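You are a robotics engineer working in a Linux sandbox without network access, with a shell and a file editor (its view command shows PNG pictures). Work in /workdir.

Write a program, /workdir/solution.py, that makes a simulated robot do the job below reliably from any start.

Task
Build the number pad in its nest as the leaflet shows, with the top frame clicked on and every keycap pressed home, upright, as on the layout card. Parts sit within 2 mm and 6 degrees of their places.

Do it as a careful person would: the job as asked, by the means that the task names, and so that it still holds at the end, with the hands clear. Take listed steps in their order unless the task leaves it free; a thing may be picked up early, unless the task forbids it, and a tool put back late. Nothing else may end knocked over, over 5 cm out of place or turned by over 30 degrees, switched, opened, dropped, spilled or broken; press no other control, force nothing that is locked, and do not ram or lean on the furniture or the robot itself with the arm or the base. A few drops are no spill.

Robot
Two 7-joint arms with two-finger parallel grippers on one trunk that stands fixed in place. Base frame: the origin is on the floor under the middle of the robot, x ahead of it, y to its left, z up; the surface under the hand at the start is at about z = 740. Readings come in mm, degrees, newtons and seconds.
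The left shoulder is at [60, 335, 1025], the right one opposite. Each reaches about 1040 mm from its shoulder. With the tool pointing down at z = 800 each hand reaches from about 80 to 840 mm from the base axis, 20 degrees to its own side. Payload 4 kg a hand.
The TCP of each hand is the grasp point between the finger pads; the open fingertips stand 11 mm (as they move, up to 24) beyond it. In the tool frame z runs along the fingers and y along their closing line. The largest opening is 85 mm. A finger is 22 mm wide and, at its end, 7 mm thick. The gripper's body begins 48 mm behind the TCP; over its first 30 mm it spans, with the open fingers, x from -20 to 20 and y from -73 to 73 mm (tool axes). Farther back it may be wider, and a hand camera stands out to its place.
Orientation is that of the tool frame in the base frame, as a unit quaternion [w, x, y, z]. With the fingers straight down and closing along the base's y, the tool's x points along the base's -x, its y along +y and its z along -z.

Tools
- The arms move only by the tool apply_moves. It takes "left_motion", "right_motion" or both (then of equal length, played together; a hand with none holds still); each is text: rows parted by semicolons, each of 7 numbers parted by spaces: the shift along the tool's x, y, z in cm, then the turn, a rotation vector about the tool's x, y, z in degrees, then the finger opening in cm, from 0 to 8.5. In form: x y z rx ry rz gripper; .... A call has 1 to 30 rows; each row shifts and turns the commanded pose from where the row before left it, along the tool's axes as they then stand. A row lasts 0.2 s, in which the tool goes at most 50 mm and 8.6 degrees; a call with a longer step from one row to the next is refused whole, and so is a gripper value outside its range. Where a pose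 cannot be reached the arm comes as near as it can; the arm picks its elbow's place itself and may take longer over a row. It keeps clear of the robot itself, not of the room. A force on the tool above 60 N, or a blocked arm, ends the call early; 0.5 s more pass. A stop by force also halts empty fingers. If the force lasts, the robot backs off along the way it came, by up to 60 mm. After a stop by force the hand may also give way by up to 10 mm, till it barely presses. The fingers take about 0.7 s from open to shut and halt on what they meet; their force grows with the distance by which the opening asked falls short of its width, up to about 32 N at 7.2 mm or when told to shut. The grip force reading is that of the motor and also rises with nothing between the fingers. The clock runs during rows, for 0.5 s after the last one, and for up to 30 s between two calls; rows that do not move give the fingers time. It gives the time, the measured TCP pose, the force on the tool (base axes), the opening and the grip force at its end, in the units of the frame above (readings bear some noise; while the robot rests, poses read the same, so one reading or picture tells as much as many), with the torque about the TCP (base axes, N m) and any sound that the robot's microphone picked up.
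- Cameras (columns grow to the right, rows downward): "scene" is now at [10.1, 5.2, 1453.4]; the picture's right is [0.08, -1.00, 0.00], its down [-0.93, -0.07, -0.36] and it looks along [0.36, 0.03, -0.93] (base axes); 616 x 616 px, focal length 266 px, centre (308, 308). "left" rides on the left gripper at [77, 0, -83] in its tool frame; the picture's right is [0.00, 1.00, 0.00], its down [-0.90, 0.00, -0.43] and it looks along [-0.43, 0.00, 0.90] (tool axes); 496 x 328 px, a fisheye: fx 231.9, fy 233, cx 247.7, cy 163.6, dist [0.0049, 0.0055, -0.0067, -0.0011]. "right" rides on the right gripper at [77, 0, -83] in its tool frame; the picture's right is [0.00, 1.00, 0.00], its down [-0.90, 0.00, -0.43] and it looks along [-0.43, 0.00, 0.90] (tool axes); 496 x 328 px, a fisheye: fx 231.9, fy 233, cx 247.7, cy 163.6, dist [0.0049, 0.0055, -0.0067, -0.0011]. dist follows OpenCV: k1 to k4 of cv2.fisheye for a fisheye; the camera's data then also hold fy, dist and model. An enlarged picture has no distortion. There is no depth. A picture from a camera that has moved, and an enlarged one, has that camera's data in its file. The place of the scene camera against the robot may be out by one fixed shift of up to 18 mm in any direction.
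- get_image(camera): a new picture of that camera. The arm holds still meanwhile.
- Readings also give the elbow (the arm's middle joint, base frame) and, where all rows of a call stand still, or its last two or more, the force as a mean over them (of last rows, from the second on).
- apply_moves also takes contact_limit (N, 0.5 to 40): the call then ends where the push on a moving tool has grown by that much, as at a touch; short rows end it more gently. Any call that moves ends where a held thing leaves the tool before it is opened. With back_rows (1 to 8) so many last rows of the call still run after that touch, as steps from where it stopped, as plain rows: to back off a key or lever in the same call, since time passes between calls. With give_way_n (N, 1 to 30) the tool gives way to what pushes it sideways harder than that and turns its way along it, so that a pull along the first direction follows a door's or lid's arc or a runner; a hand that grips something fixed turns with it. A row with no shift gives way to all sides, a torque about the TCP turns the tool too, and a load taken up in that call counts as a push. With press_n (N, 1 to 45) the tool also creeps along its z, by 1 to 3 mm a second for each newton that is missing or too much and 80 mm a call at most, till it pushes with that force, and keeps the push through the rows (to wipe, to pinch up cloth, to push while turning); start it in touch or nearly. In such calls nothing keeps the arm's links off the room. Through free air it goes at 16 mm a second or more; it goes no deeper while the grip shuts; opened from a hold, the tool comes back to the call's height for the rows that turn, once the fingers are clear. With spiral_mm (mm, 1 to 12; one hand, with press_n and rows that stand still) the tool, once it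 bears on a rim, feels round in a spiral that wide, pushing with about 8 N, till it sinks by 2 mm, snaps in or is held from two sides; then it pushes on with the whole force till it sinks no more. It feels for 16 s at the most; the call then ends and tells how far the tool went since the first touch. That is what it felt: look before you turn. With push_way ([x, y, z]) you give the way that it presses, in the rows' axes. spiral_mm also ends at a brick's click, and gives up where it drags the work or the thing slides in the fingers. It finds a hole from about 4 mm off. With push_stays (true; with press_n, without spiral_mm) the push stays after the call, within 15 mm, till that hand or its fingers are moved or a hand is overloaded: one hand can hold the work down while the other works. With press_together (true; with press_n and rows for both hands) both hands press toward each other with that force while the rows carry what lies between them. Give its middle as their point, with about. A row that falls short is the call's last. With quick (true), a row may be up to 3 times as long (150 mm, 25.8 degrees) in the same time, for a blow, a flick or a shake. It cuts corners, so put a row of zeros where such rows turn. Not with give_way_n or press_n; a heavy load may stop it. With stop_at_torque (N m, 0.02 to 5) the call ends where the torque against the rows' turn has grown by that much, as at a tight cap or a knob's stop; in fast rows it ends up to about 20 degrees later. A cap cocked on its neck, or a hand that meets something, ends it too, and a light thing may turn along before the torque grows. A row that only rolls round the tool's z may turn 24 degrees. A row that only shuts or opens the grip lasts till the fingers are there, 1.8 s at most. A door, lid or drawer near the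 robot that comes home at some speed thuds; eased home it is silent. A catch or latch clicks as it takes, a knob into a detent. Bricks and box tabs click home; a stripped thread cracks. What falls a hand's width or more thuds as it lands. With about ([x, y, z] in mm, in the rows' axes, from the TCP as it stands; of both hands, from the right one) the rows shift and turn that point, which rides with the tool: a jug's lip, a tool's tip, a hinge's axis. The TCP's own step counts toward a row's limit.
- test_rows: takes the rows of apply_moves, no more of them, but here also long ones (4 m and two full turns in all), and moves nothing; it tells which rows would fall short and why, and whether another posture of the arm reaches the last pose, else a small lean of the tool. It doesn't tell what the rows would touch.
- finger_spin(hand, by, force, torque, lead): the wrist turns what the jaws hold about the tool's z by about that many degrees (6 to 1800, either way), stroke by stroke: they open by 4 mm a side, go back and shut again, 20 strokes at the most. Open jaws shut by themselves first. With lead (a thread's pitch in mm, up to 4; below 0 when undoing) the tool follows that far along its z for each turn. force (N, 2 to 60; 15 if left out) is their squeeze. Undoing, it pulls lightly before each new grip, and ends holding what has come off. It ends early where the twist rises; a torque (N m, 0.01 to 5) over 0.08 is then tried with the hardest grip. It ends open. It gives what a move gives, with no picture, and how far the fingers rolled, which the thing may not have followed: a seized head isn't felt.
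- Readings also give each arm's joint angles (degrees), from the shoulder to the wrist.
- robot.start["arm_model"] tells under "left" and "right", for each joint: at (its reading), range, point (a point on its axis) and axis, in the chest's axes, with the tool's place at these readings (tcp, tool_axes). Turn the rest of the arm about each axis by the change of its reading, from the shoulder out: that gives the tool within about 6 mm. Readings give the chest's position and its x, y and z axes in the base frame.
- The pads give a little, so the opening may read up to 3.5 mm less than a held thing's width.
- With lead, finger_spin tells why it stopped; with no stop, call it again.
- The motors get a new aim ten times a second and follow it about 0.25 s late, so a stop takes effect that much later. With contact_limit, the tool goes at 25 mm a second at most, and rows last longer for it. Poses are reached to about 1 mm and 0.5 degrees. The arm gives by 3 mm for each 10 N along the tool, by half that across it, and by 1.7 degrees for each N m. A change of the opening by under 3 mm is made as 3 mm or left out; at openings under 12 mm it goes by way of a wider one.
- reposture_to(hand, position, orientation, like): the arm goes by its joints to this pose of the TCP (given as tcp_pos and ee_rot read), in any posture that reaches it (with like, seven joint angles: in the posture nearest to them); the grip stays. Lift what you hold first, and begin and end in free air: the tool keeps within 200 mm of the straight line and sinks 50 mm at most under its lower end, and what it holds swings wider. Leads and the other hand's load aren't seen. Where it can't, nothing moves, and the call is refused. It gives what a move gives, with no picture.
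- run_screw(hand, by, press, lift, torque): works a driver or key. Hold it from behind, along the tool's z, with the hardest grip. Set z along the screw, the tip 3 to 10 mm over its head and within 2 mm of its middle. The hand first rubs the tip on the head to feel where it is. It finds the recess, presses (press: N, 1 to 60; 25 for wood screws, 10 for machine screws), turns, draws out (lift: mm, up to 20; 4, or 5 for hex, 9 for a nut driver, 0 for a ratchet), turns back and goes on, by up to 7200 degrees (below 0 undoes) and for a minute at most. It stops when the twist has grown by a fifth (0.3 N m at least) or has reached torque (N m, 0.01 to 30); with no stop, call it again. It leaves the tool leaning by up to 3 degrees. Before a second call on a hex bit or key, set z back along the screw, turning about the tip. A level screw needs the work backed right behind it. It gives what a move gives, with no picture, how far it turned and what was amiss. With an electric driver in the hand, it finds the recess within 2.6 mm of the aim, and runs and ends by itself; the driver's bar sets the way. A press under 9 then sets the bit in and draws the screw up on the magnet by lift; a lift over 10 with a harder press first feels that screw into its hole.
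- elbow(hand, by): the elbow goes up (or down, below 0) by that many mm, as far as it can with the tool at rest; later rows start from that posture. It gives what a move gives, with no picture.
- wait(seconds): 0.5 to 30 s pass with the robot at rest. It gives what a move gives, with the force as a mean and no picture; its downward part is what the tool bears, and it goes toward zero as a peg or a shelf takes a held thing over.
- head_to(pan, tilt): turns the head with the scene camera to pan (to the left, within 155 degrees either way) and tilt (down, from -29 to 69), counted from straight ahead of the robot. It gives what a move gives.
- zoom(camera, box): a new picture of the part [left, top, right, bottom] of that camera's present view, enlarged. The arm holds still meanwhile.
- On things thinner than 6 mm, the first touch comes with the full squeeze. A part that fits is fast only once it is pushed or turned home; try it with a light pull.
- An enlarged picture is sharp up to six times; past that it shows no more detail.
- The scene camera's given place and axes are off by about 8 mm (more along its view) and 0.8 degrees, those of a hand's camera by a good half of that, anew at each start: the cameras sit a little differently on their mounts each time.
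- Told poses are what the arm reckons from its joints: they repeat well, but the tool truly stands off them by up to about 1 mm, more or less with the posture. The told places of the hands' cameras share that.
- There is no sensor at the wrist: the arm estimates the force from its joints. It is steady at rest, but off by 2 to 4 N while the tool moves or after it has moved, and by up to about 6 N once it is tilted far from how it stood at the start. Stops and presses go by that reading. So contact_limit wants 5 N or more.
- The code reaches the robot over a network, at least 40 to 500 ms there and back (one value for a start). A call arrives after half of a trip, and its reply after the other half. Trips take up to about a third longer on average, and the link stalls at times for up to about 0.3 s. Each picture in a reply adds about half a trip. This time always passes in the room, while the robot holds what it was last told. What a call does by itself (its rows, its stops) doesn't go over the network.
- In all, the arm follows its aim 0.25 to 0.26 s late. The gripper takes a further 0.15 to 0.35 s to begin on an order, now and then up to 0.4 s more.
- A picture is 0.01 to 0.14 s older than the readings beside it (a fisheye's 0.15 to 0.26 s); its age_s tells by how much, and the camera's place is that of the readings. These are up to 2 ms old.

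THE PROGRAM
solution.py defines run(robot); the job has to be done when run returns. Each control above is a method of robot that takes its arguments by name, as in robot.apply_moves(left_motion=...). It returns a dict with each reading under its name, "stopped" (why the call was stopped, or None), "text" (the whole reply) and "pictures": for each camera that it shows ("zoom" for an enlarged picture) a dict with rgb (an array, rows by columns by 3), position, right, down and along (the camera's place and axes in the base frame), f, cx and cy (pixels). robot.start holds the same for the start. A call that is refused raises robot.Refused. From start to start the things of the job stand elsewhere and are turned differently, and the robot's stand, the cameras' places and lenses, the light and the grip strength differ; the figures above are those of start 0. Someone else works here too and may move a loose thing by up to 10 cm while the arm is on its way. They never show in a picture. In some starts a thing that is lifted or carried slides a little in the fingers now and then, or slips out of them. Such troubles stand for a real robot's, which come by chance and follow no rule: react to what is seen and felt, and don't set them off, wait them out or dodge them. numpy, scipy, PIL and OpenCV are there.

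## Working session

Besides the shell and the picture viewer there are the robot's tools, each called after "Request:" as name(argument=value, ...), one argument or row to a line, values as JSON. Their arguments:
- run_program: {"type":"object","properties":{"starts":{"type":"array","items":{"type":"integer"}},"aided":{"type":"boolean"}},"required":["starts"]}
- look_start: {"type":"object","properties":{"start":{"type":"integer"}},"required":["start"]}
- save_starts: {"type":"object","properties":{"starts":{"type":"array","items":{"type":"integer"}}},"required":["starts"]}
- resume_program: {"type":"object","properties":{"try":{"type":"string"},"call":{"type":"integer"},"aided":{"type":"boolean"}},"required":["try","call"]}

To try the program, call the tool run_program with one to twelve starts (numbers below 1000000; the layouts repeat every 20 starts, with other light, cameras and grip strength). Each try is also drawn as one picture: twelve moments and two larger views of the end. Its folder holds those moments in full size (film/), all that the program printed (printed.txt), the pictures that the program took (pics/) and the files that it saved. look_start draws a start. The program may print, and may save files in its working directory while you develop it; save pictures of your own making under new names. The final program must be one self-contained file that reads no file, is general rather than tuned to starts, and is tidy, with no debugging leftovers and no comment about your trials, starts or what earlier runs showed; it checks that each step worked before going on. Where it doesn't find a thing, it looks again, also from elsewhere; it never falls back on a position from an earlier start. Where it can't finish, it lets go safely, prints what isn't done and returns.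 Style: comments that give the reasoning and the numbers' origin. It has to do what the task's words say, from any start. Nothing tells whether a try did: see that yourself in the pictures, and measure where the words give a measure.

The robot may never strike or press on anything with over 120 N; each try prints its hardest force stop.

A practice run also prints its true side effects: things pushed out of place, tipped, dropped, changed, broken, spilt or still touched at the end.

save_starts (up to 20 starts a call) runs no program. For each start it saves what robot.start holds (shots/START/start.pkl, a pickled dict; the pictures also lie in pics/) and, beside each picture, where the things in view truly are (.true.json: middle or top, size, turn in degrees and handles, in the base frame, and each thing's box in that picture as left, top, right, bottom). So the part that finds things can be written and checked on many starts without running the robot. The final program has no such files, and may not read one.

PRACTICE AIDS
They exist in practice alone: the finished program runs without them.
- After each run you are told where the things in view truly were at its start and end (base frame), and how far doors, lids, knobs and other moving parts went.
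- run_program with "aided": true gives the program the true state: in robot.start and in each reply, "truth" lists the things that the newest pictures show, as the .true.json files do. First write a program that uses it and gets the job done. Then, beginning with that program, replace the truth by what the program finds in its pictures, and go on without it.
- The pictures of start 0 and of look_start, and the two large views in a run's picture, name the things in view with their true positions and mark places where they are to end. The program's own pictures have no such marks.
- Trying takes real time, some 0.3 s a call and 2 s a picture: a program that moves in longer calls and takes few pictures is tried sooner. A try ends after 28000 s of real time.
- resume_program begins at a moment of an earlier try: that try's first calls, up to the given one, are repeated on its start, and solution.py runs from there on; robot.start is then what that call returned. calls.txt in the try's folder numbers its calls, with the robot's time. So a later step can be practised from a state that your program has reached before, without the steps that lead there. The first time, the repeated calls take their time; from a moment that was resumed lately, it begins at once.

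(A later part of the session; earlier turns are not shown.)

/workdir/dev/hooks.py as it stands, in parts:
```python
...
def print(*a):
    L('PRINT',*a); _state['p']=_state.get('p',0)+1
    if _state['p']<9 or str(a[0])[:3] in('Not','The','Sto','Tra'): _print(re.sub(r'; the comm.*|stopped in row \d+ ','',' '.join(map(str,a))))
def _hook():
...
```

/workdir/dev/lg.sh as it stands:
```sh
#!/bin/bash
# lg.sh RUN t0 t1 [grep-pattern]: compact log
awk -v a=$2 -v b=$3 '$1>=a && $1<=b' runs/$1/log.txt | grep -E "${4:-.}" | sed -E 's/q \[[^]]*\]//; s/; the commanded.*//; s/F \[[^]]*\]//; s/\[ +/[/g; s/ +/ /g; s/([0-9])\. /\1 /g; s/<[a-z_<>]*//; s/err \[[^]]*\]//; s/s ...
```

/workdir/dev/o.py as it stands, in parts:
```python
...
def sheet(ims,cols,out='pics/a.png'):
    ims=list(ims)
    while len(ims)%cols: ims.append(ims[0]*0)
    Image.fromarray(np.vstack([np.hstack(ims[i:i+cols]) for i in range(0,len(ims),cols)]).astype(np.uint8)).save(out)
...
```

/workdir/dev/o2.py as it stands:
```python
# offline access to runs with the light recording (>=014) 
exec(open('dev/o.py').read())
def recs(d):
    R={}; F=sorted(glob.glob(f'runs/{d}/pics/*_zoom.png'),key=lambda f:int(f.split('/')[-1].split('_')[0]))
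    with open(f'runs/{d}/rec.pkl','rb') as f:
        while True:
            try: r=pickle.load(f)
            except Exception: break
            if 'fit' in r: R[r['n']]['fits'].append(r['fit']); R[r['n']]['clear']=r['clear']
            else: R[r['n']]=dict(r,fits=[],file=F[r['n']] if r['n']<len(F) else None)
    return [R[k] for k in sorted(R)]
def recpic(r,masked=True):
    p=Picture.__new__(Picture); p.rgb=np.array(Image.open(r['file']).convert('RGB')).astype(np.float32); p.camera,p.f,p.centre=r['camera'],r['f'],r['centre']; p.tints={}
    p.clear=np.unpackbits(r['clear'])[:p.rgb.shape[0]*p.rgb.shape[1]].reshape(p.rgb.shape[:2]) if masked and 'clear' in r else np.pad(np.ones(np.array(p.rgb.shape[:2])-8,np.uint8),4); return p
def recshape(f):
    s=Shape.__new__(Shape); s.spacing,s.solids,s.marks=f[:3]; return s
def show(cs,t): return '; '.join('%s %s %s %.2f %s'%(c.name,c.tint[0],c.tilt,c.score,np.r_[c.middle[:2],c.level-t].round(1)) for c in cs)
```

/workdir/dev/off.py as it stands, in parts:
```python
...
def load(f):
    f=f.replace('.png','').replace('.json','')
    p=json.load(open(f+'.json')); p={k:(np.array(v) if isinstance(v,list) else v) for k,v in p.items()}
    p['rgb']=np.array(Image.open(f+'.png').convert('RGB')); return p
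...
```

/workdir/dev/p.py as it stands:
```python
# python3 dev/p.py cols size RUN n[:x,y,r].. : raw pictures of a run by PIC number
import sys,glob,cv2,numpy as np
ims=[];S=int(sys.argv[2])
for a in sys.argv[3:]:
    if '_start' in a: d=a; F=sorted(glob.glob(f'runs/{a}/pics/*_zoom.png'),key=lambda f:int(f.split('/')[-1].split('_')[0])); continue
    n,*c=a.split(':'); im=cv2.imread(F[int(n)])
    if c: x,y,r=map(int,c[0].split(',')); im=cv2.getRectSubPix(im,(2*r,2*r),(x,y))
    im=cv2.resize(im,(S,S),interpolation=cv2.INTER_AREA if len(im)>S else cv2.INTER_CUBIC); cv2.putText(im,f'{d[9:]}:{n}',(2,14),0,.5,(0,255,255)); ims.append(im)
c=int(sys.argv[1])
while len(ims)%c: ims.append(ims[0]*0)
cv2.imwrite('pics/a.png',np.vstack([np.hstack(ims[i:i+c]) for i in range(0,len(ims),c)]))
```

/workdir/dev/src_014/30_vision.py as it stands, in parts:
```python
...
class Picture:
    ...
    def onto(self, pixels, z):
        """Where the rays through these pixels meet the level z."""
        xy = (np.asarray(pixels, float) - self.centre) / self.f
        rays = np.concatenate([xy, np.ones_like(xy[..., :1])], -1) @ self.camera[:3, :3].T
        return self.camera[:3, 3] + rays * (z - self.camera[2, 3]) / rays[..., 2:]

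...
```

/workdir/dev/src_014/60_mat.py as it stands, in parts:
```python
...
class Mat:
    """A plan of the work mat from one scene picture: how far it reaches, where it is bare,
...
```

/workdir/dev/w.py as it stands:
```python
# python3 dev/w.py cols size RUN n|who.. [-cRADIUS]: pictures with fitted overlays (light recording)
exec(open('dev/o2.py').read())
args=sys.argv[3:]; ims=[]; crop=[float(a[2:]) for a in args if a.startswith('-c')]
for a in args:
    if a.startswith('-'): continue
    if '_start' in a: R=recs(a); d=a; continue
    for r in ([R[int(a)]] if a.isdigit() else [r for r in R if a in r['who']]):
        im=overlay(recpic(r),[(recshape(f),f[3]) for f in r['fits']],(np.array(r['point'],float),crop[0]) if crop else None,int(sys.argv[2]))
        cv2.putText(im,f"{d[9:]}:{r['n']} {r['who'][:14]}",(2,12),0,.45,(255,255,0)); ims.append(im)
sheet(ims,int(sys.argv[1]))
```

```bash
cd /workdir && W=230 dev/lg.sh 016_start56 497 1000 | grep -v -E "FIT|RET (press|insert|fit_key)|(lower|rise|set_grip|park) " | awk '/== fit_key 2/{exit} 1' | head -70;  echo; W=230 dev/lg.sh 016_start48 100 1000 | grep -v -E "FIT|RET (press|insert|fit_key)|(lower|rise|park) " | awk '/== fit_key 7/{p=1} /== fit_key 8/{exit} p' | head -100
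```

```text
 497.0 l go [514.8 25.1 825.8] yaw 11  open 30.4/0N 
 497.0 CAPS 0.1s None w 48 0.82 [513.9 25.1 0 ] #71
 497.0 == fit_key 1
 498.9 l go [514 25.2 826 ] yaw 11  open 30.4/0N 
 498.9 CAPS 0.1s None w 48 0.81 [514.2 25.3 0 ] #72
 500.6 l go [514.5 25.2 794.2] yaw 11  open 30.4/0N 
 506.7 l go [514.7 24.6 786.1] yaw 11  open 17.9/8N 
 512.5 l go [514.3 25.4 826 ] yaw 10  open 30.4/0N 
 512.5 CAPS 0.1s None w 48 0.82 [514.6 25.2 0 ] #73
 512.5 == fit_key 1
 514.4 l go [514.4 25.5 826.2] yaw 13  open 30.4/0N 
 514.4 CAPS 0.1s None w 48 0.78 [514.8 25.4 0 ] #74
 516.0 l go [514.7 24.9 794.2] yaw 12  open 30.4/0N 
 522.1 l go [514.2 25 785.2] yaw 11  open 17.9/8N 
 527.8 l go [514.1 25.4 826.1] yaw 11  open 30.4/0N 
 527.8 CAPS 0.1s None w 48 0.80 [515.3 25.6 0 ] #75
 527.8 == fit_key 1
 529.7 l go [515.5 25.6 825.4] yaw 13  open 30.4/0N 
 529.7 CAPS 0.1s None w 48 0.78 [515.3 25.5 0 ] #76
 531.2 l go [515.8 25 794.6] yaw 13  open 30.4/0N 
 537.6 l go [514.3 25.2 785.5] yaw 10  open 17.9/7N 
 543.4 l go [514 26 825.4] yaw 11  open 30.4/0N 
 543.4 CAPS 0.1s None w 48 0.86 [515.2 24.9 0 ] #77
 543.4 == fit_key 1
 545.3 l go [515.6 24.8 825.7] yaw 10  open 30.4/0N 
 545.3 CAPS 0.1s None w 48 0.86 [515.1 25 0 ] #78
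 546.9 l go [515.2 25 794.9] yaw 9  open 30.4/0N 
 552.8 l go [514.4 25.6 785.1] yaw 11  open 17.9/7N 
 558.6 l go [514.5 25.4 825.7] yaw 11  open 30.4/0N 
 558.6 CAPS 0.1s None w 48 0.83 [514.5 26.2 0 ] #79
 558.6 == fit_key 1
 560.4 l go [514.6 26.3 825.7] yaw 13  open 30.4/0N 
 560.4 CAPS 0.1s None w 48 0.77 [514.7 26 0 ] #80
 561.8 l go [514.8 25.5 794.7] yaw 12  open 30.4/0N 
 567.1 l go [513.7 25.7 784.2] yaw 11  open 17.9/7N 
 572.8 l go [514.6 25 826 ] yaw 11  open 30.4/0N 
 572.8 CAPS 0.1s None w 48 0.85 [514.5 25.5 0 ] #81
 572.8 == fit_key 1
 574.6 l go [514.7 25 826 ] yaw 10  open 30.4/0N 
 574.6 CAPS 0.1s None w 48 0.85 [514.2 25.7 0 ] #82
 576.3 l go [514.4 26.3 793.8] yaw 10  open 30.4/0N 
 582.0 l move [514.2 25.7 825.7] yaw 9  open 14.4/0N 
 582.0 PRINT key 1: the cap is not in the fingers
 582.0 == fit_key 1
 584.9 CAPS 0.9s  #84
 584.9 CAPS 1.0s 3 w 0 1.20 [544.2 88.4 0 ]; DEL r 0 1.11 [519.1 -77.2 -0 ]; None w 97 0.84 [569.3 34.9 -0 ] #85
 584.9 CAPS 0.5s 0 w 0 1.20 [284.6 -123.2 -0 ] #86
 584.9 CAPS 0.6s DEL r 0 1.11 [519.2 -77.2 -0 ]; ENT g 0 0.91 [619.4 -180.2 -0 ] #87
 584.9 CAPS 0.2s 2 w 0 1.15 [374.3 -428.6 -0 ] #88
 584.9 CAPS 0.2s 2 w 0 1.13 [374.3 -428.6 -0 ] #89
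 592.6 r go [569.8 34.2 824.2] yaw -80  open 30.4/0N 
 592.6 CAPS 0.5s None w 97 0.79 [566.6 34.9 -0 ]; None w None 0.00 [543.1 80.1 0 ] #90
 594.1 r go [567.3 34.7 794.7] yaw -79  open 30.4/0N 
 595.8 PRINT key 1: the fingers met something
 596.6 == fit_key 1
 599.8 CAPS 0.9s  #92
 599.8 CAPS 4.3s 3 w 0 1.21 [544.2 88.4 0 ]; DEL r 0 1.11 [519.1 -77.2 -0 ]; None w 97 0.81 [569.6 35 0 ] #93
 599.8 CAPS 0.5s 0 w 0 1.21 [284.6 -123.2 -0 ] #94
 599.8 CAPS 1.8s DEL r 0 1.12 [519.2 -77.2 0 ]; ENT g 0 0.92 [619.3 -180.2 -0 ] #95
 599.8 CAPS 0.2s 2 w 0 1.15 [374.3 -428.6 -0 ] #96
 599.8 CAPS 0.2s 2 w 0 1.12 [374.3 -428.7 -0 ] #97
 615.9 l go [569.6 34.7 827.1] yaw -80  open 29.6/0N 
 615.9 CAPS 0.6s None w 97 0.72 [567.7 34.9 -0 ]; None w None 0.00 [543.8 80.6 0 ] #98
 617.5 l go [567.6 34.3 794.7] yaw -81  open 29.6/0N 
 626.6 l travel [494.6 21.6 825.5] yaw -169  open 17.9/7N 
 627.4 l go [494.9 21.2 778.2] yaw -169  open 17.9/8N 
 634.2 l go [514.6 25.1 825.9] yaw -169  open 30.4/0N 
 634.2 CAPS 0.1s None w 48 1.20 [513.8 26 -0 ] #99
 634.2 == fit_key 1
 636.8 l go [507.8 24.5 826.5] yaw -163  open 30.4/0N 

 112.3 == fit_key 7
 115.5 CAPS 1.4s 0 w 0 1.21 [331.6 -30.5 -0 ]; None w None 0.00 [249 194.5 0 ] #21
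 115.5 CAPS 1.2s 3 w 0 1.20 [613.7 -68 -0 ]; 9 w 0 1.16 [647.1 -16 -0 ] #22
 115.5 CAPS 1.7s 0 w 0 1.23 [331.5 -30.5 -0 ]; 4 w 0 1.22 [355.6 -267.5 -0 ]; 1 w 0 1.22 [356.5 -152.9 -0 ]; 2 w 0 1.20 [553.4 -127.9 -0 ]; 7 w 0 1.19 [474.7 -258.3 -0 ]; 8 w 0 1.19 [355.2 -108.6 -0 ]; 6 w 0 1.17 [392.7 -83.9 -0 ]
 115.5 CAPS 1.8s 3 w 0 1.20 [613.7 -68.1 -0 ]; 7 w 0 1.20 [474.7 -258.2 -0 ]; 2 w 0 1.19 [553.4 -127.9 -0 ]; 5 w 0 1.16 [642.3 -282.1 -0 ]; 9 w 0 1.09 [647.1 -16 -0 ]; ENT g 0 1.01 [648.8 -144.3 -0 ] #24
 115.5 CAPS 0.5s 4 w 0 1.22 [355.6 -267.5 -0 ] #25
 115.5 CAPS 1.0s 7 w 0 1.19 [474.6 -258.2 -0 ]; 5 w 0 1.16 [642.3 -282.1 -0 ]; DEL r 0 0.99 [656.7 -360.4 -0 ]; None w None 0.30 [763.2 -344.6 0 ] #26
 126.4 r go [474.4 -258.7 826.8] yaw -84  open 30.1/0N 
 126.4 CAPS 0.2s 7 w 0 1.22 [474.9 -258.4 3.4] #27
 127.9 r go [474.7 -258.3 797 ] yaw -84  open 30.1/0N 
 130.8 r set_grip [474.9 -258.4 779.4] yaw -84 open 16.4/4N 
 135.3 r travel [382.4 11 826.5] yaw 2  open 16.4/4N 
 136.1 r go [381.8 11.9 787.1] yaw 1  open 16.4/5N 
 139.2 r set_grip [382.1 11.2 776.8] yaw 1 open 30.1/0N 
 141.9 r go [382 11.5 826.4] yaw 1  open 30.4/0N 
 141.9 CAPS 0.4s 7 w 0 1.25 [381.8 11.8 -0 ]; None w 180 0.62 [334.7 -33 -0 ] #28
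 141.9 == fit_key 7
 144.1 r go [382.2 12 826.3] yaw 2  open 30.4/0N 
 144.1 CAPS 0.3s 7 w 0 1.25 [381.7 11.5 -0 ]; None w 180 0.59 [334.3 -30.2 -0 ] #29
 145.8 r go [381.4 12 795.3] yaw 2  open 30.4/0N 
 148.7 r set_grip [382.1 11.6 777.9] yaw 2 open 16.1/4N 
 150.2 PRINT key 7: the cap is not in the fingers
 150.2 == fit_key 7
 153.8 r move [400.5 -450.3 1000.6] yaw -45  open 13.9/0N 
 153.8 CAPS 1.3s 0 w 0 1.21 [331.6 -30.4 -0 ]; None w 97 0.91 [383.7 -11.1 -0 ]; None w None 0.00 [249 194.4 0 ] #31
 153.8 CAPS 1.2s 3 w 0 1.20 [613.7 -68 -0 ]; 9 w 0 1.16 [647.1 -16 -0 ] #32
 153.8 CAPS 1.5s 0 w 0 1.23 [331.5 -30.4 -0 ]; 1 w 0 1.22 [356.5 -152.9 -0 ]; 4 w 0 1.22 [355.6 -267.5 -0 ]; 2 w 0 1.20 [553.3 -127.9 -0 ]; 8 w 0 1.19 [355.2 -108.6 -0 ]; 6 w 0 1.17 [392.7 -83.9 -0 ]; None w 97 0.79 [383.8 -11.1 -
 153.8 CAPS 1.4s 3 w 0 1.20 [613.7 -68.1 -0 ]; 2 w 0 1.19 [553.4 -127.9 -0 ]; 5 w 0 1.16 [642.3 -282.1 -0 ]; 9 w 0 1.11 [647 -16 -0.]; ENT g 0 0.99 [648.7 -144.3 -0 ] #34
 153.8 CAPS 0.3s 4 w 0 1.22 [355.6 -267.5 -0 ] #35
 153.8 CAPS 0.4s 5 w 0 1.17 [642.3 -282.1 -0 ]; DEL r 0 0.98 [656.7 -360.4 -0 ] #36
 164.9 l go [382.7 -11.3 824.6] yaw 155  open 30.1/0N 
 164.9 CAPS 0.2s None w 97 0.83 [384.2 -10.9 0 ] #37
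 166.1 l go [384 -11.5 793.5] yaw 152  open 30.1/0N 
 169.0 l set_grip [383.6 -10.9 774.8] yaw 152 open 18.0/5N 
 176.4 l travel [360.1 10.7 825.9] yaw 180  open 18.0/6N 
 177.4 l go [361 11 778.1] yaw 179  open 18.0/5N 
 180.5 l set_grip [361.3 11.4 767.7] yaw 179 open 30.4/0N 
 184.6 l go [380.7 11 825.7] yaw 179  open 30.4/0N 
 184.6 CAPS 0.2s None w 48 1.24 [381.7 11.2 -0 ] #38
 184.6 == fit_key 7
 186.2 l go [382.3 11 825.9] yaw -179  open 30.4/0N 
 186.2 CAPS 0.2s None w 48 1.24 [381.7 11.1 -0 ] #39
 187.5 l go [381.7 10.5 793.5] yaw -179  open 30.4/0N 
 190.4 l set_grip [381.3 10.9 775.3] yaw -179 open 18.0/6N 
 196.0 l move [381.2 29.4 826.4] yaw 90  open 15.5/0N 
 196.0 l travel [381.2 29.4 826.4] yaw 90  open 15.5/0N 
 196.8 l go [381.6 29.2 778.7] yaw 90  open 15.5/0N 
 196.8 PRINT key 7: the cap is not in the fingers
 197.6 == fit_key 7
 200.4 CAPS 1.3s 0 w 0 1.21 [331.6 -30.5 -0 ]; None w None 0.00 [249 194.5 0 ] #41
 200.4 CAPS 1.1s 3 w 0 1.20 [613.7 -68 -0 ]; 9 w 0 1.16 [647.1 -16 -0 ] #42
 200.4 CAPS 1.8s 0 w 0 1.23 [331.5 -30.4 -0 ]; 4 w 0 1.22 [355.6 -267.5 -0 ]; 1 w 0 1.22 [356.5 -152.9 -0 ]; 2 w 0 1.21 [553.4 -127.9 -0 ]; 8 w 0 1.20 [355.2 -108.6 -0 ]; 6 w 0 1.17 [392.7 -83.9 -0 ]; None w 97 0.86 [318.9 -82.1 -
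 200.4 CAPS 1.5s 3 w 0 1.20 [613.8 -68.1 -0 ]; 2 w 0 1.19 [553.4 -127.9 -0 ]; 5 w 0 1.16 [642.3 -282.1 -0 ]; 9 w 0 1.11 [647.1 -16 -0 ]; ENT g 0 1.00 [648.7 -144.3 -0 ] #44
 200.4 CAPS 0.3s 4 w 0 1.22 [355.6 -267.5 -0 ] #45
 200.4 CAPS 0.8s 5 w 0 1.16 [642.3 -282.1 -0 ]; DEL r 0 0.99 [656.7 -360.4 -0 ]; None w None 0.30 [762.5 -345 -0 ] #46
 211.4 r go [318.8 -82.4 826.9] yaw -27  open 30.1/0N 
 211.4 CAPS 0.5s 8 w 0 1.20 [357.5 -109 -0 ]; None w 97 0.85 [320.8 -82.5 -0 ]; None w 97 0.58 [332.1 -31.4 -0 ] #47
 213.0 r go [319.7 -82.5 794.7] yaw -28  open 30.4/0N 
 215.9 r set_grip [320.8 -82.8 776.7] yaw -28 open 18.0/4N 
 220.2 r travel [382.7 -10.5 827.2] yaw -89  open 18.0/4N 
 221.1 r go [382.5 -9.4 779.3] yaw -88  open 18.0/4N 
 224.0 r set_grip [382.5 -10.4 769.9] yaw -88 open 30.4/0N 
 227.9 r go [381.7 11.3 827.2] yaw -88  open 30.4/0N 
 227.9 CAPS 0.2s None w 48 1.23 [381.1 10.4 -0 ]; None w None 0.00 [336.5 -24.8 0 ] #48
 227.9 == fit_key 7
 229.6 r go [381.6 9.8 826.2] yaw -85  open 30.4/0N 
 229.6 CAPS 0.2s None w 48 1.22 [381.3 10.6 -0 ]; None w None 0.00 [336.8 -27.2 0 ] #49
 230.9 r go [381.1 10.2 794.2] yaw -85  open 30.4/0N 
 233.8 r set_grip [381.3 10.2 776 ] yaw -85 open 18.0/7N 
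 235.9 r move [381.8 10.5 826.1] yaw -85  open 15.5/0N 
 235.9 PRINT key 7: the cap is not in the fingers
 235.9 == fit_key 7
 239.1 CAPS 1.4s 0 w 0 1.21 [331.6 -30.4 -0 ]; None w 180 0.91 [383.4 -43.5 -0 ]; None w None 0.00 [249 194.4 0 ] #51
 239.1 CAPS 1.3s 3 w 0 1.20 [613.8 -68 -0 ]; 9 w 0 1.15 [647.1 -16 -0 ] #52
 239.1 CAPS 1.7s 0 w 0 1.23 [331.5 -30.4 -0 ]; 1 w 0 1.22 [356.5 -152.9 -0 ]; 4 w 0 1.22 [355.6 -267.5 -0 ]; 2 w 0 1.21 [553.4 -127.9 -0 ]; 8 w 0 1.20 [355.2 -108.6 -0 ]; 6 w 0 1.16 [392.7 -83.9 -0 ]; None w 180 0.90 [383.3 -43.5 
 239.1 CAPS 1.4s 3 w 0 1.20 [613.8 -68.1 -0 ]; 2 w 0 1.19 [553.4 -127.9 -0 ]; 5 w 0 1.16 [642.3 -282.1 -0 ]; 9 w 0 1.11 [647.1 -15.9 -0 ]; ENT g 0 1.00 [648.7 -144.3 -0 ] #54
 239.1 CAPS 0.3s 4 w 0 1.22 [355.6 -267.5 -0 ] #55
 239.1 CAPS 0.3s 5 w 0 1.15 [642.3 -282.1 -0 ]; DEL r 0 1.00 [656.7 -360.5 -0 ] #56
 249.8 r go [383.4 -43 825.3] yaw -3  open 30.4/0N 
 249.8 CAPS 0.4s 6 w 0 1.16 [394.8 -83.8 -0 ]; None w 180 0.94 [385.1 -43.3 -0 ]; None w 0 0.68 [333.7 -30.2 0 ] #57
 251.5 r go [385.1 -43.3 794 ] yaw -2  open 30.4/0N 
 254.4 r set_grip [384.9 -43.1 776.4] yaw -2 open 8.1/9N 
 256.9 r travel [381.2 11.3 825.2] yaw 2  open 8.1/9N 
 257.7 r go [380.8 11 787.4] yaw 2  open 8.1/9N 
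 260.8 r set_grip [381.1 11.4 777 ] yaw 2 open 30.4/0N 
 263.5 r go [381.5 11.5 826.5] yaw 2  open 30.4/0N 
 263.5 CAPS 0.3s None w 180 0.96 [381.6 11.9 -0 ]; None w 180 0.60 [334.5 -30.2 -0 ] #58
 263.5 == fit_key 7
 266.3 r go [369.4 11.4 826.3] yaw 1  open 30.4/0N 
 266.3 CAPS 0.4s None w 180 0.91 [381.3 12.1 -0 ]; None w None 0.49 [336.5 -30.5 -0 ] #59
 268.0 r go [369.2 12 787.3] yaw 1  open 30.4/0N 
 270.9 r set_grip [369.5 11.7 768.7] yaw 1 open 18.0/7N 
 276.2 r travel [381.8 -9 827.1] yaw -89  open 18.0/7N 
 277.1 r go [383 -8.8 775.1] yaw -89  open 18.0/6N 
 280.1 r set_grip [381.9 -8.7 766.1] yaw -88 open 30.4/0N 
 284.6 r go [382.3 11.2 826.7] yaw -88  open 30.4/0N 
 284.6 CAPS 0.2s None w 97 0.83 [381.6 9.8 -0 ]; None w None 0.00 [336.4 -25 0 ] #60
 284.6 == fit_key 7
 286.3 r go [381.9 9.4 826.6] yaw -89  open 30.4/0N 
 286.3 CAPS 0.2s None w 97 0.83 [381.7 9.7 0 ]; None w None 0.00 [336.3 -24.9 0 ] #61
```

```bash
cd /workdir && awk '$1>=592 && $1<=597 || $1>=615 && $1<=623' runs/016_start56/log.txt | grep -v PIC | sed -E 's/\[ +/[/g; s/ +/ /g; s/([0-9])\. /\1 /g; s/<[a-z_<>]*//; s/; the comm.*//; s/q \[[^]]*\]//' | cut -c1-200; python3 dev/w.py 3 520 016_start56 85 90 98
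```

```text
 592.6 r go [569.8 34.2 824.2] yaw -80 err [0.49 -0.74 -1.7 ] open 30.4/0N F [-0 -0 -2.]  
 592.6 CAPS 0.5s None w 97 0.79 [566.6 34.9 -0 ]; None w None 0.00 [543.1 80.1 0 ]
 594.1 r go [567.3 34.7 794.7] yaw -79 err [0.66 -0.19 1.3 ] open 30.4/0N F [-0 0 -1.]  
 595.8 r lower [566.1 33.9 779.6] yaw -79 err [-0.54 -0.99 4.2 ] open 30.4/0N F [-1 -0 -1.]  stopped in row 6 (right hand): TOUCH
 595.8 PRINT key 1: the fingers met something
 596.6 r rise [567.1 34 826.5] yaw -79 err [1 0.1 0.6] open 30.4/0N F [-0 -0 -2.]  
 596.6 == fit_key 1
 615.9 l go [569.6 34.7 827.1] yaw -80 err [0 -0.29 0.9 ] open 29.6/0N F [1 -1 1.]  
 615.9 CAPS 0.6s None w 97 0.72 [567.7 34.9 -0 ]; None w None 0.00 [543.8 80.6 0 ]
 617.5 l go [567.6 34.3 794.7] yaw -81 err [-0.08 -0.61 1 ] open 29.6/0N F [1 -1 2.]  
 619.4 l lower [566.6 34.3 776.4] yaw -81 err [-1.08 -0.61 0.7 ] open 29.6/0N F [-1 -1 4.]  
 621.3 l set_grip [567.2 34.5 775 ] yaw -81 open 17.9/8N F [1 -2 1.]  
 622.8 l rise [567.3 34.3 825.9] yaw -81 err [0.27 -0.4 -0.3 ] open 17.9/8N F [1 -2 1.]  
```

View /workdir/pics/a.png

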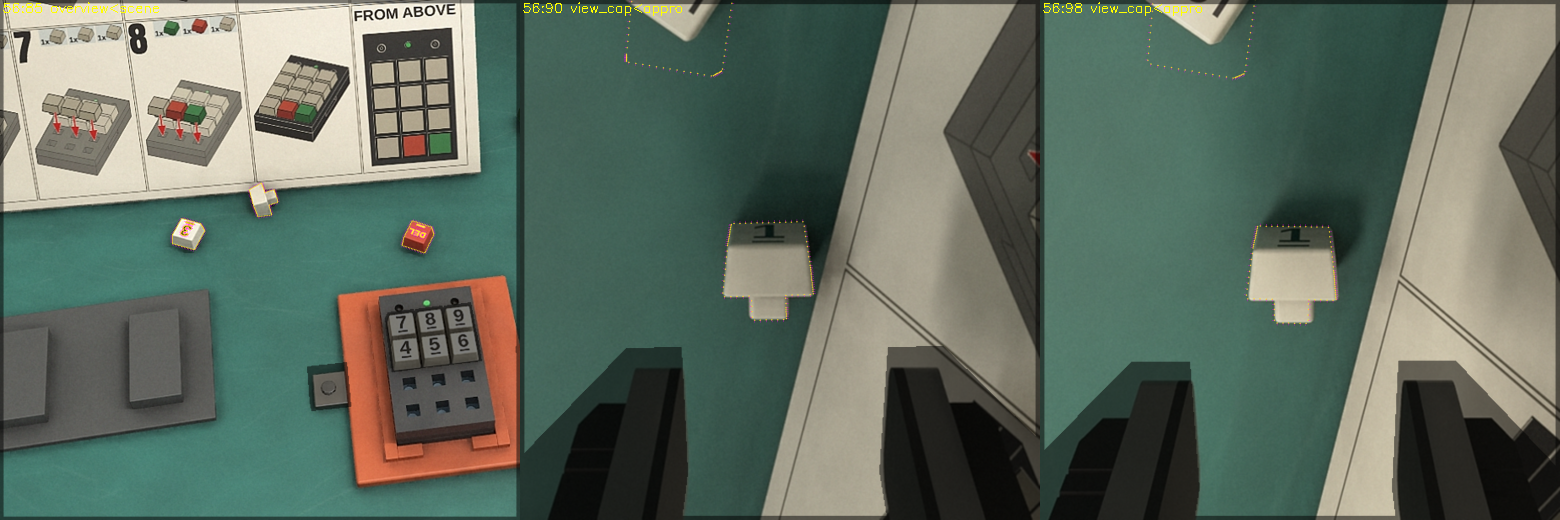

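```bash
cd /workdir && python3 - <<'E'
import json,glob
seen=set()
for f in sorted(glob.glob('shots/*/pics/*.true.json')):
    for t in json.load(open(f))['things']:
        k=(t['name'],tuple(t['size']))
        if k not in seen and 'keycap' not in t['name'] or t['name']=='keycap carrier' and k not in seen: seen.add(k); print(f.split('/')[1],t['name'],t['centre'],t['size'],t['yaw'],t.get('foot_top_z'))
E
python3 dev/p.py 2 700 016_start56 24 25
```

```text
0 green membrane [378.0, 255.0, 757.0] [57.0, 94.0, 1.0] -73.0 [757.0, 758.0]
0 blue dome sheet [404.0, 170.0, 759.0] [57.0, 94.0, 4.0] -73.0 [757.0, 761.0]
0 top frame [353.0, 339.0, 761.0] [63.0, 100.0, 9.0] -73.0 [757.0, 766.0]
0 keycap carrier [410.0, -190.0, 745.0] [156.0, 120.0, 11.0] -90.0 [740.0, 751.0]
1 leaflet [674.0, 167.0, 873.0] [420.0, 193.0, 265.0] -89.0 [740.0, 1005.0]
14 parts rest [471.0, 240.0, 748.0] [250.0, 100.0, 17.0] -94.0 [740.0, 757.0]
15 key layout card [664.0, -315.0, 873.0] [180.0, 193.0, 265.0] -84.0 [740.0, 1005.0]
```

View /workdir/pics/a.png

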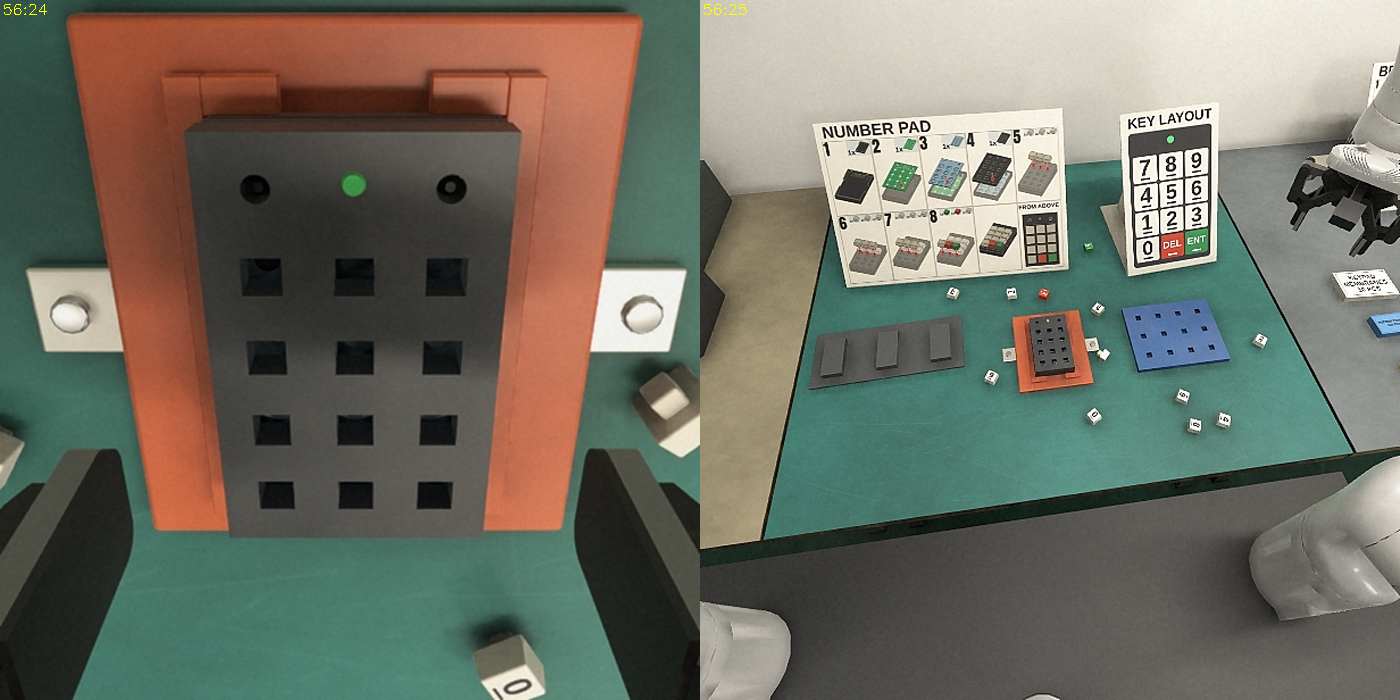

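```bash
cd /workdir && cat > dev/a18.py <<'E'
exec(open('dev/o2.py').read())
r=recs('016_start56')[25]; p=recpic(r); k=p.rgb.shape[0]/700; print(p.rgb.shape)
for n,px,z in (('leaf TL',(114,123),1005),('leaf TR',(362,109),1005),('leaf BL',(146,287),740),('leaf BR',(369,268),740),('card TL',(421,114),1005),('card TR',(519,103),1005),('card BL',(428,275),740),('card BR',(518,260),740),('near L',(62,540),740),('near R',(654,454),740)): print(n,p.onto(np.array(px)*k,z))
m=Mat(p,r['nest'][0]); im=m.rgb.copy(); im[m.area==0]*=.4; im[(m.room<=8)&(m.area>0)]=(255,0,0); sheet([cv2.resize(im[::-1,::-1],(900,900),interpolation=0)],1)
E
python3 dev/a18.py
```

```text
(616, 616, 3)
leaf TL [ 742.25  281.72 1005.  ]
leaf TR [ 723.48 -138.68 1005.  ]
leaf BL [593.99 290.59 740.  ]
leaf BR [ 581.29 -135.62  740.  ]
card TL [ 694.27 -236.02 1005.  ]
card TR [ 702.48 -413.12 1005.  ]
card BL [ 548.88 -245.17  740.  ]
card BR [ 560.87 -429.67  740.  ]
near L [184.24 344.09 740.  ]
near R [ 182.6  -491.95  740.  ]
```

View /workdir/pics/a.png

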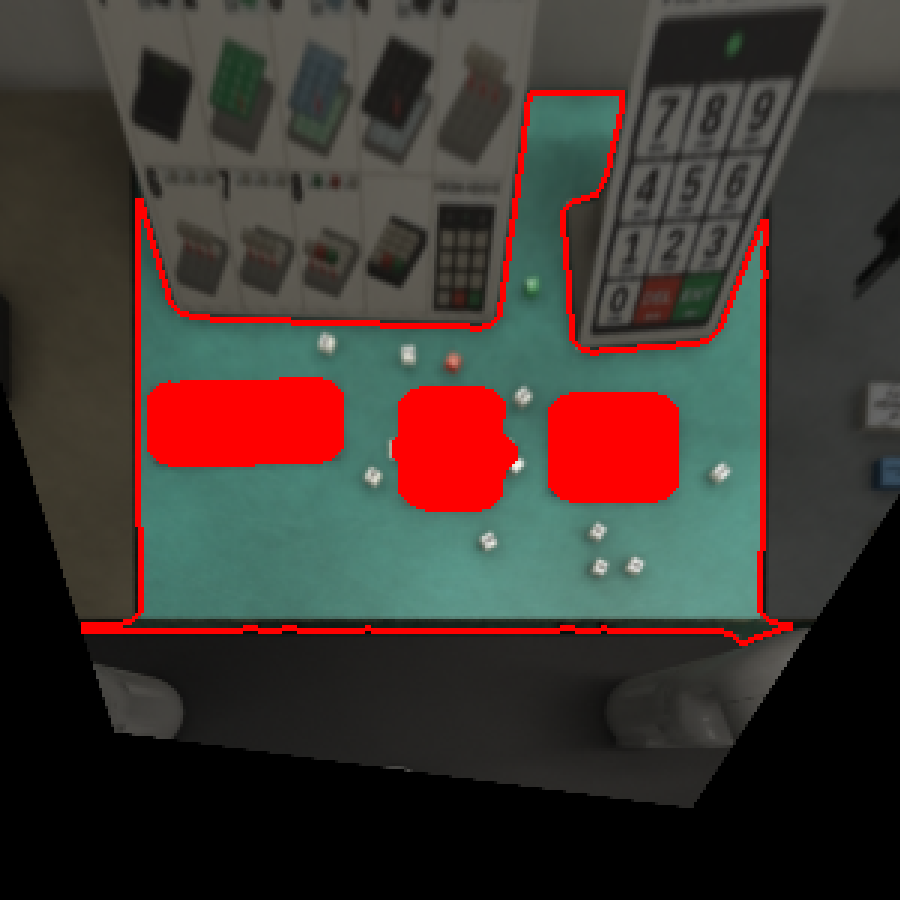

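```bash
cd /workdir && python3 dev/w.py 2 700 016_start48 21 26
```

```text
(no output)
```

View /workdir/pics/a.png

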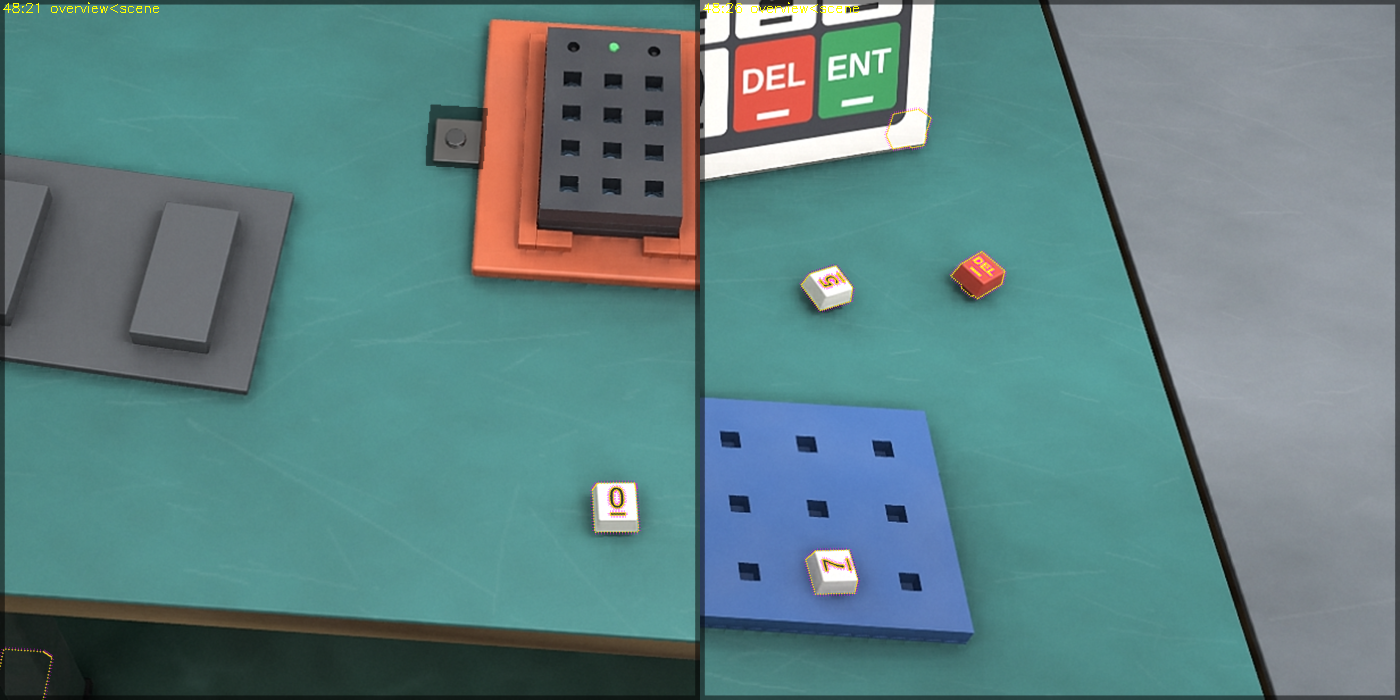

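```bash
cd /workdir && cat > dev/a19.py <<'E'
exec(open('dev/o2.py').read())
ims=[]
for d in sorted(glob.glob('runs/01[4-9]_*')+glob.glob('runs/02*_*'))[-int(sys.argv[1]):]:
    R=[r for r in recs(d[5:]) if r['who'].startswith('overview<survey')]
    if not R: continue
    r=R[0]; m=Mat(recpic(r),r['nest'][0]); im=m.rgb.copy(); im[m.area==0]*=.5; im[(m.room<=4)&(m.area>0)]=(255,0,0)
    if hasattr(m,'cards'): im[m.cards>0]=im[m.cards>0]*.5+(0,0,120)
    c=np.log(m.rgb+5); med=np.median(c[105:195,105:195],(0,1)); v=(c-med)[m.room>12][:,1]
    print(d,np.exp(med).round(),'green rel',np.percentile(v,[0,.2,1,99,100]).round(2))
    im=cv2.resize(im[::-1,::-1][30:260,25:275].copy(),(390,360),interpolation=0); cv2.putText(im,d[5:],(2,14),0,.5,(255,255,0)); ims.append(im)
sheet(ims,4)
E
python3 dev/a19.py 12
```

```text
runs/014_start26 [ 84. 135. 130.] green rel [-2.   -1.76 -1.47  0.3   0.56]
runs/014_start30 [ 80. 131. 129.] green rel [-2.03 -1.62 -1.26  0.32  0.61]
runs/014_start35 [ 62. 101.  97.] green rel [-1.58 -1.22 -0.92  0.38  0.73]
runs/015_start44 [ 79. 124. 119.] green rel [-1.46 -1.25 -0.93  0.39  0.66]
runs/015_start48 [ 86. 142. 139.] green rel [-1.98 -1.56 -1.31  0.2   0.59]
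runs/015_start56 [ 82. 123. 112.] green rel [-1.94 -1.24 -1.    0.33  0.7 ]
runs/015_start58 [ 64. 114. 115.] green rel [-2.14 -1.6  -1.26  0.34  0.68]
runs/015_start59 [ 77. 118. 111.] green rel [-1.38 -1.2  -0.89  0.37  0.75]
runs/016_start44 [ 79. 125. 119.] green rel [-1.47 -1.25 -0.93  0.39  0.66]
runs/016_start45 [ 84. 138. 125.] green rel [-2.14 -1.64 -1.42  0.16  0.57]
runs/016_start48 [ 86. 142. 139.] green rel [-1.93 -1.55 -1.32  0.2   0.59]
runs/016_start56 [ 82. 123. 111.] green rel [-2.01 -1.26 -1.    0.33  0.7 ]
```

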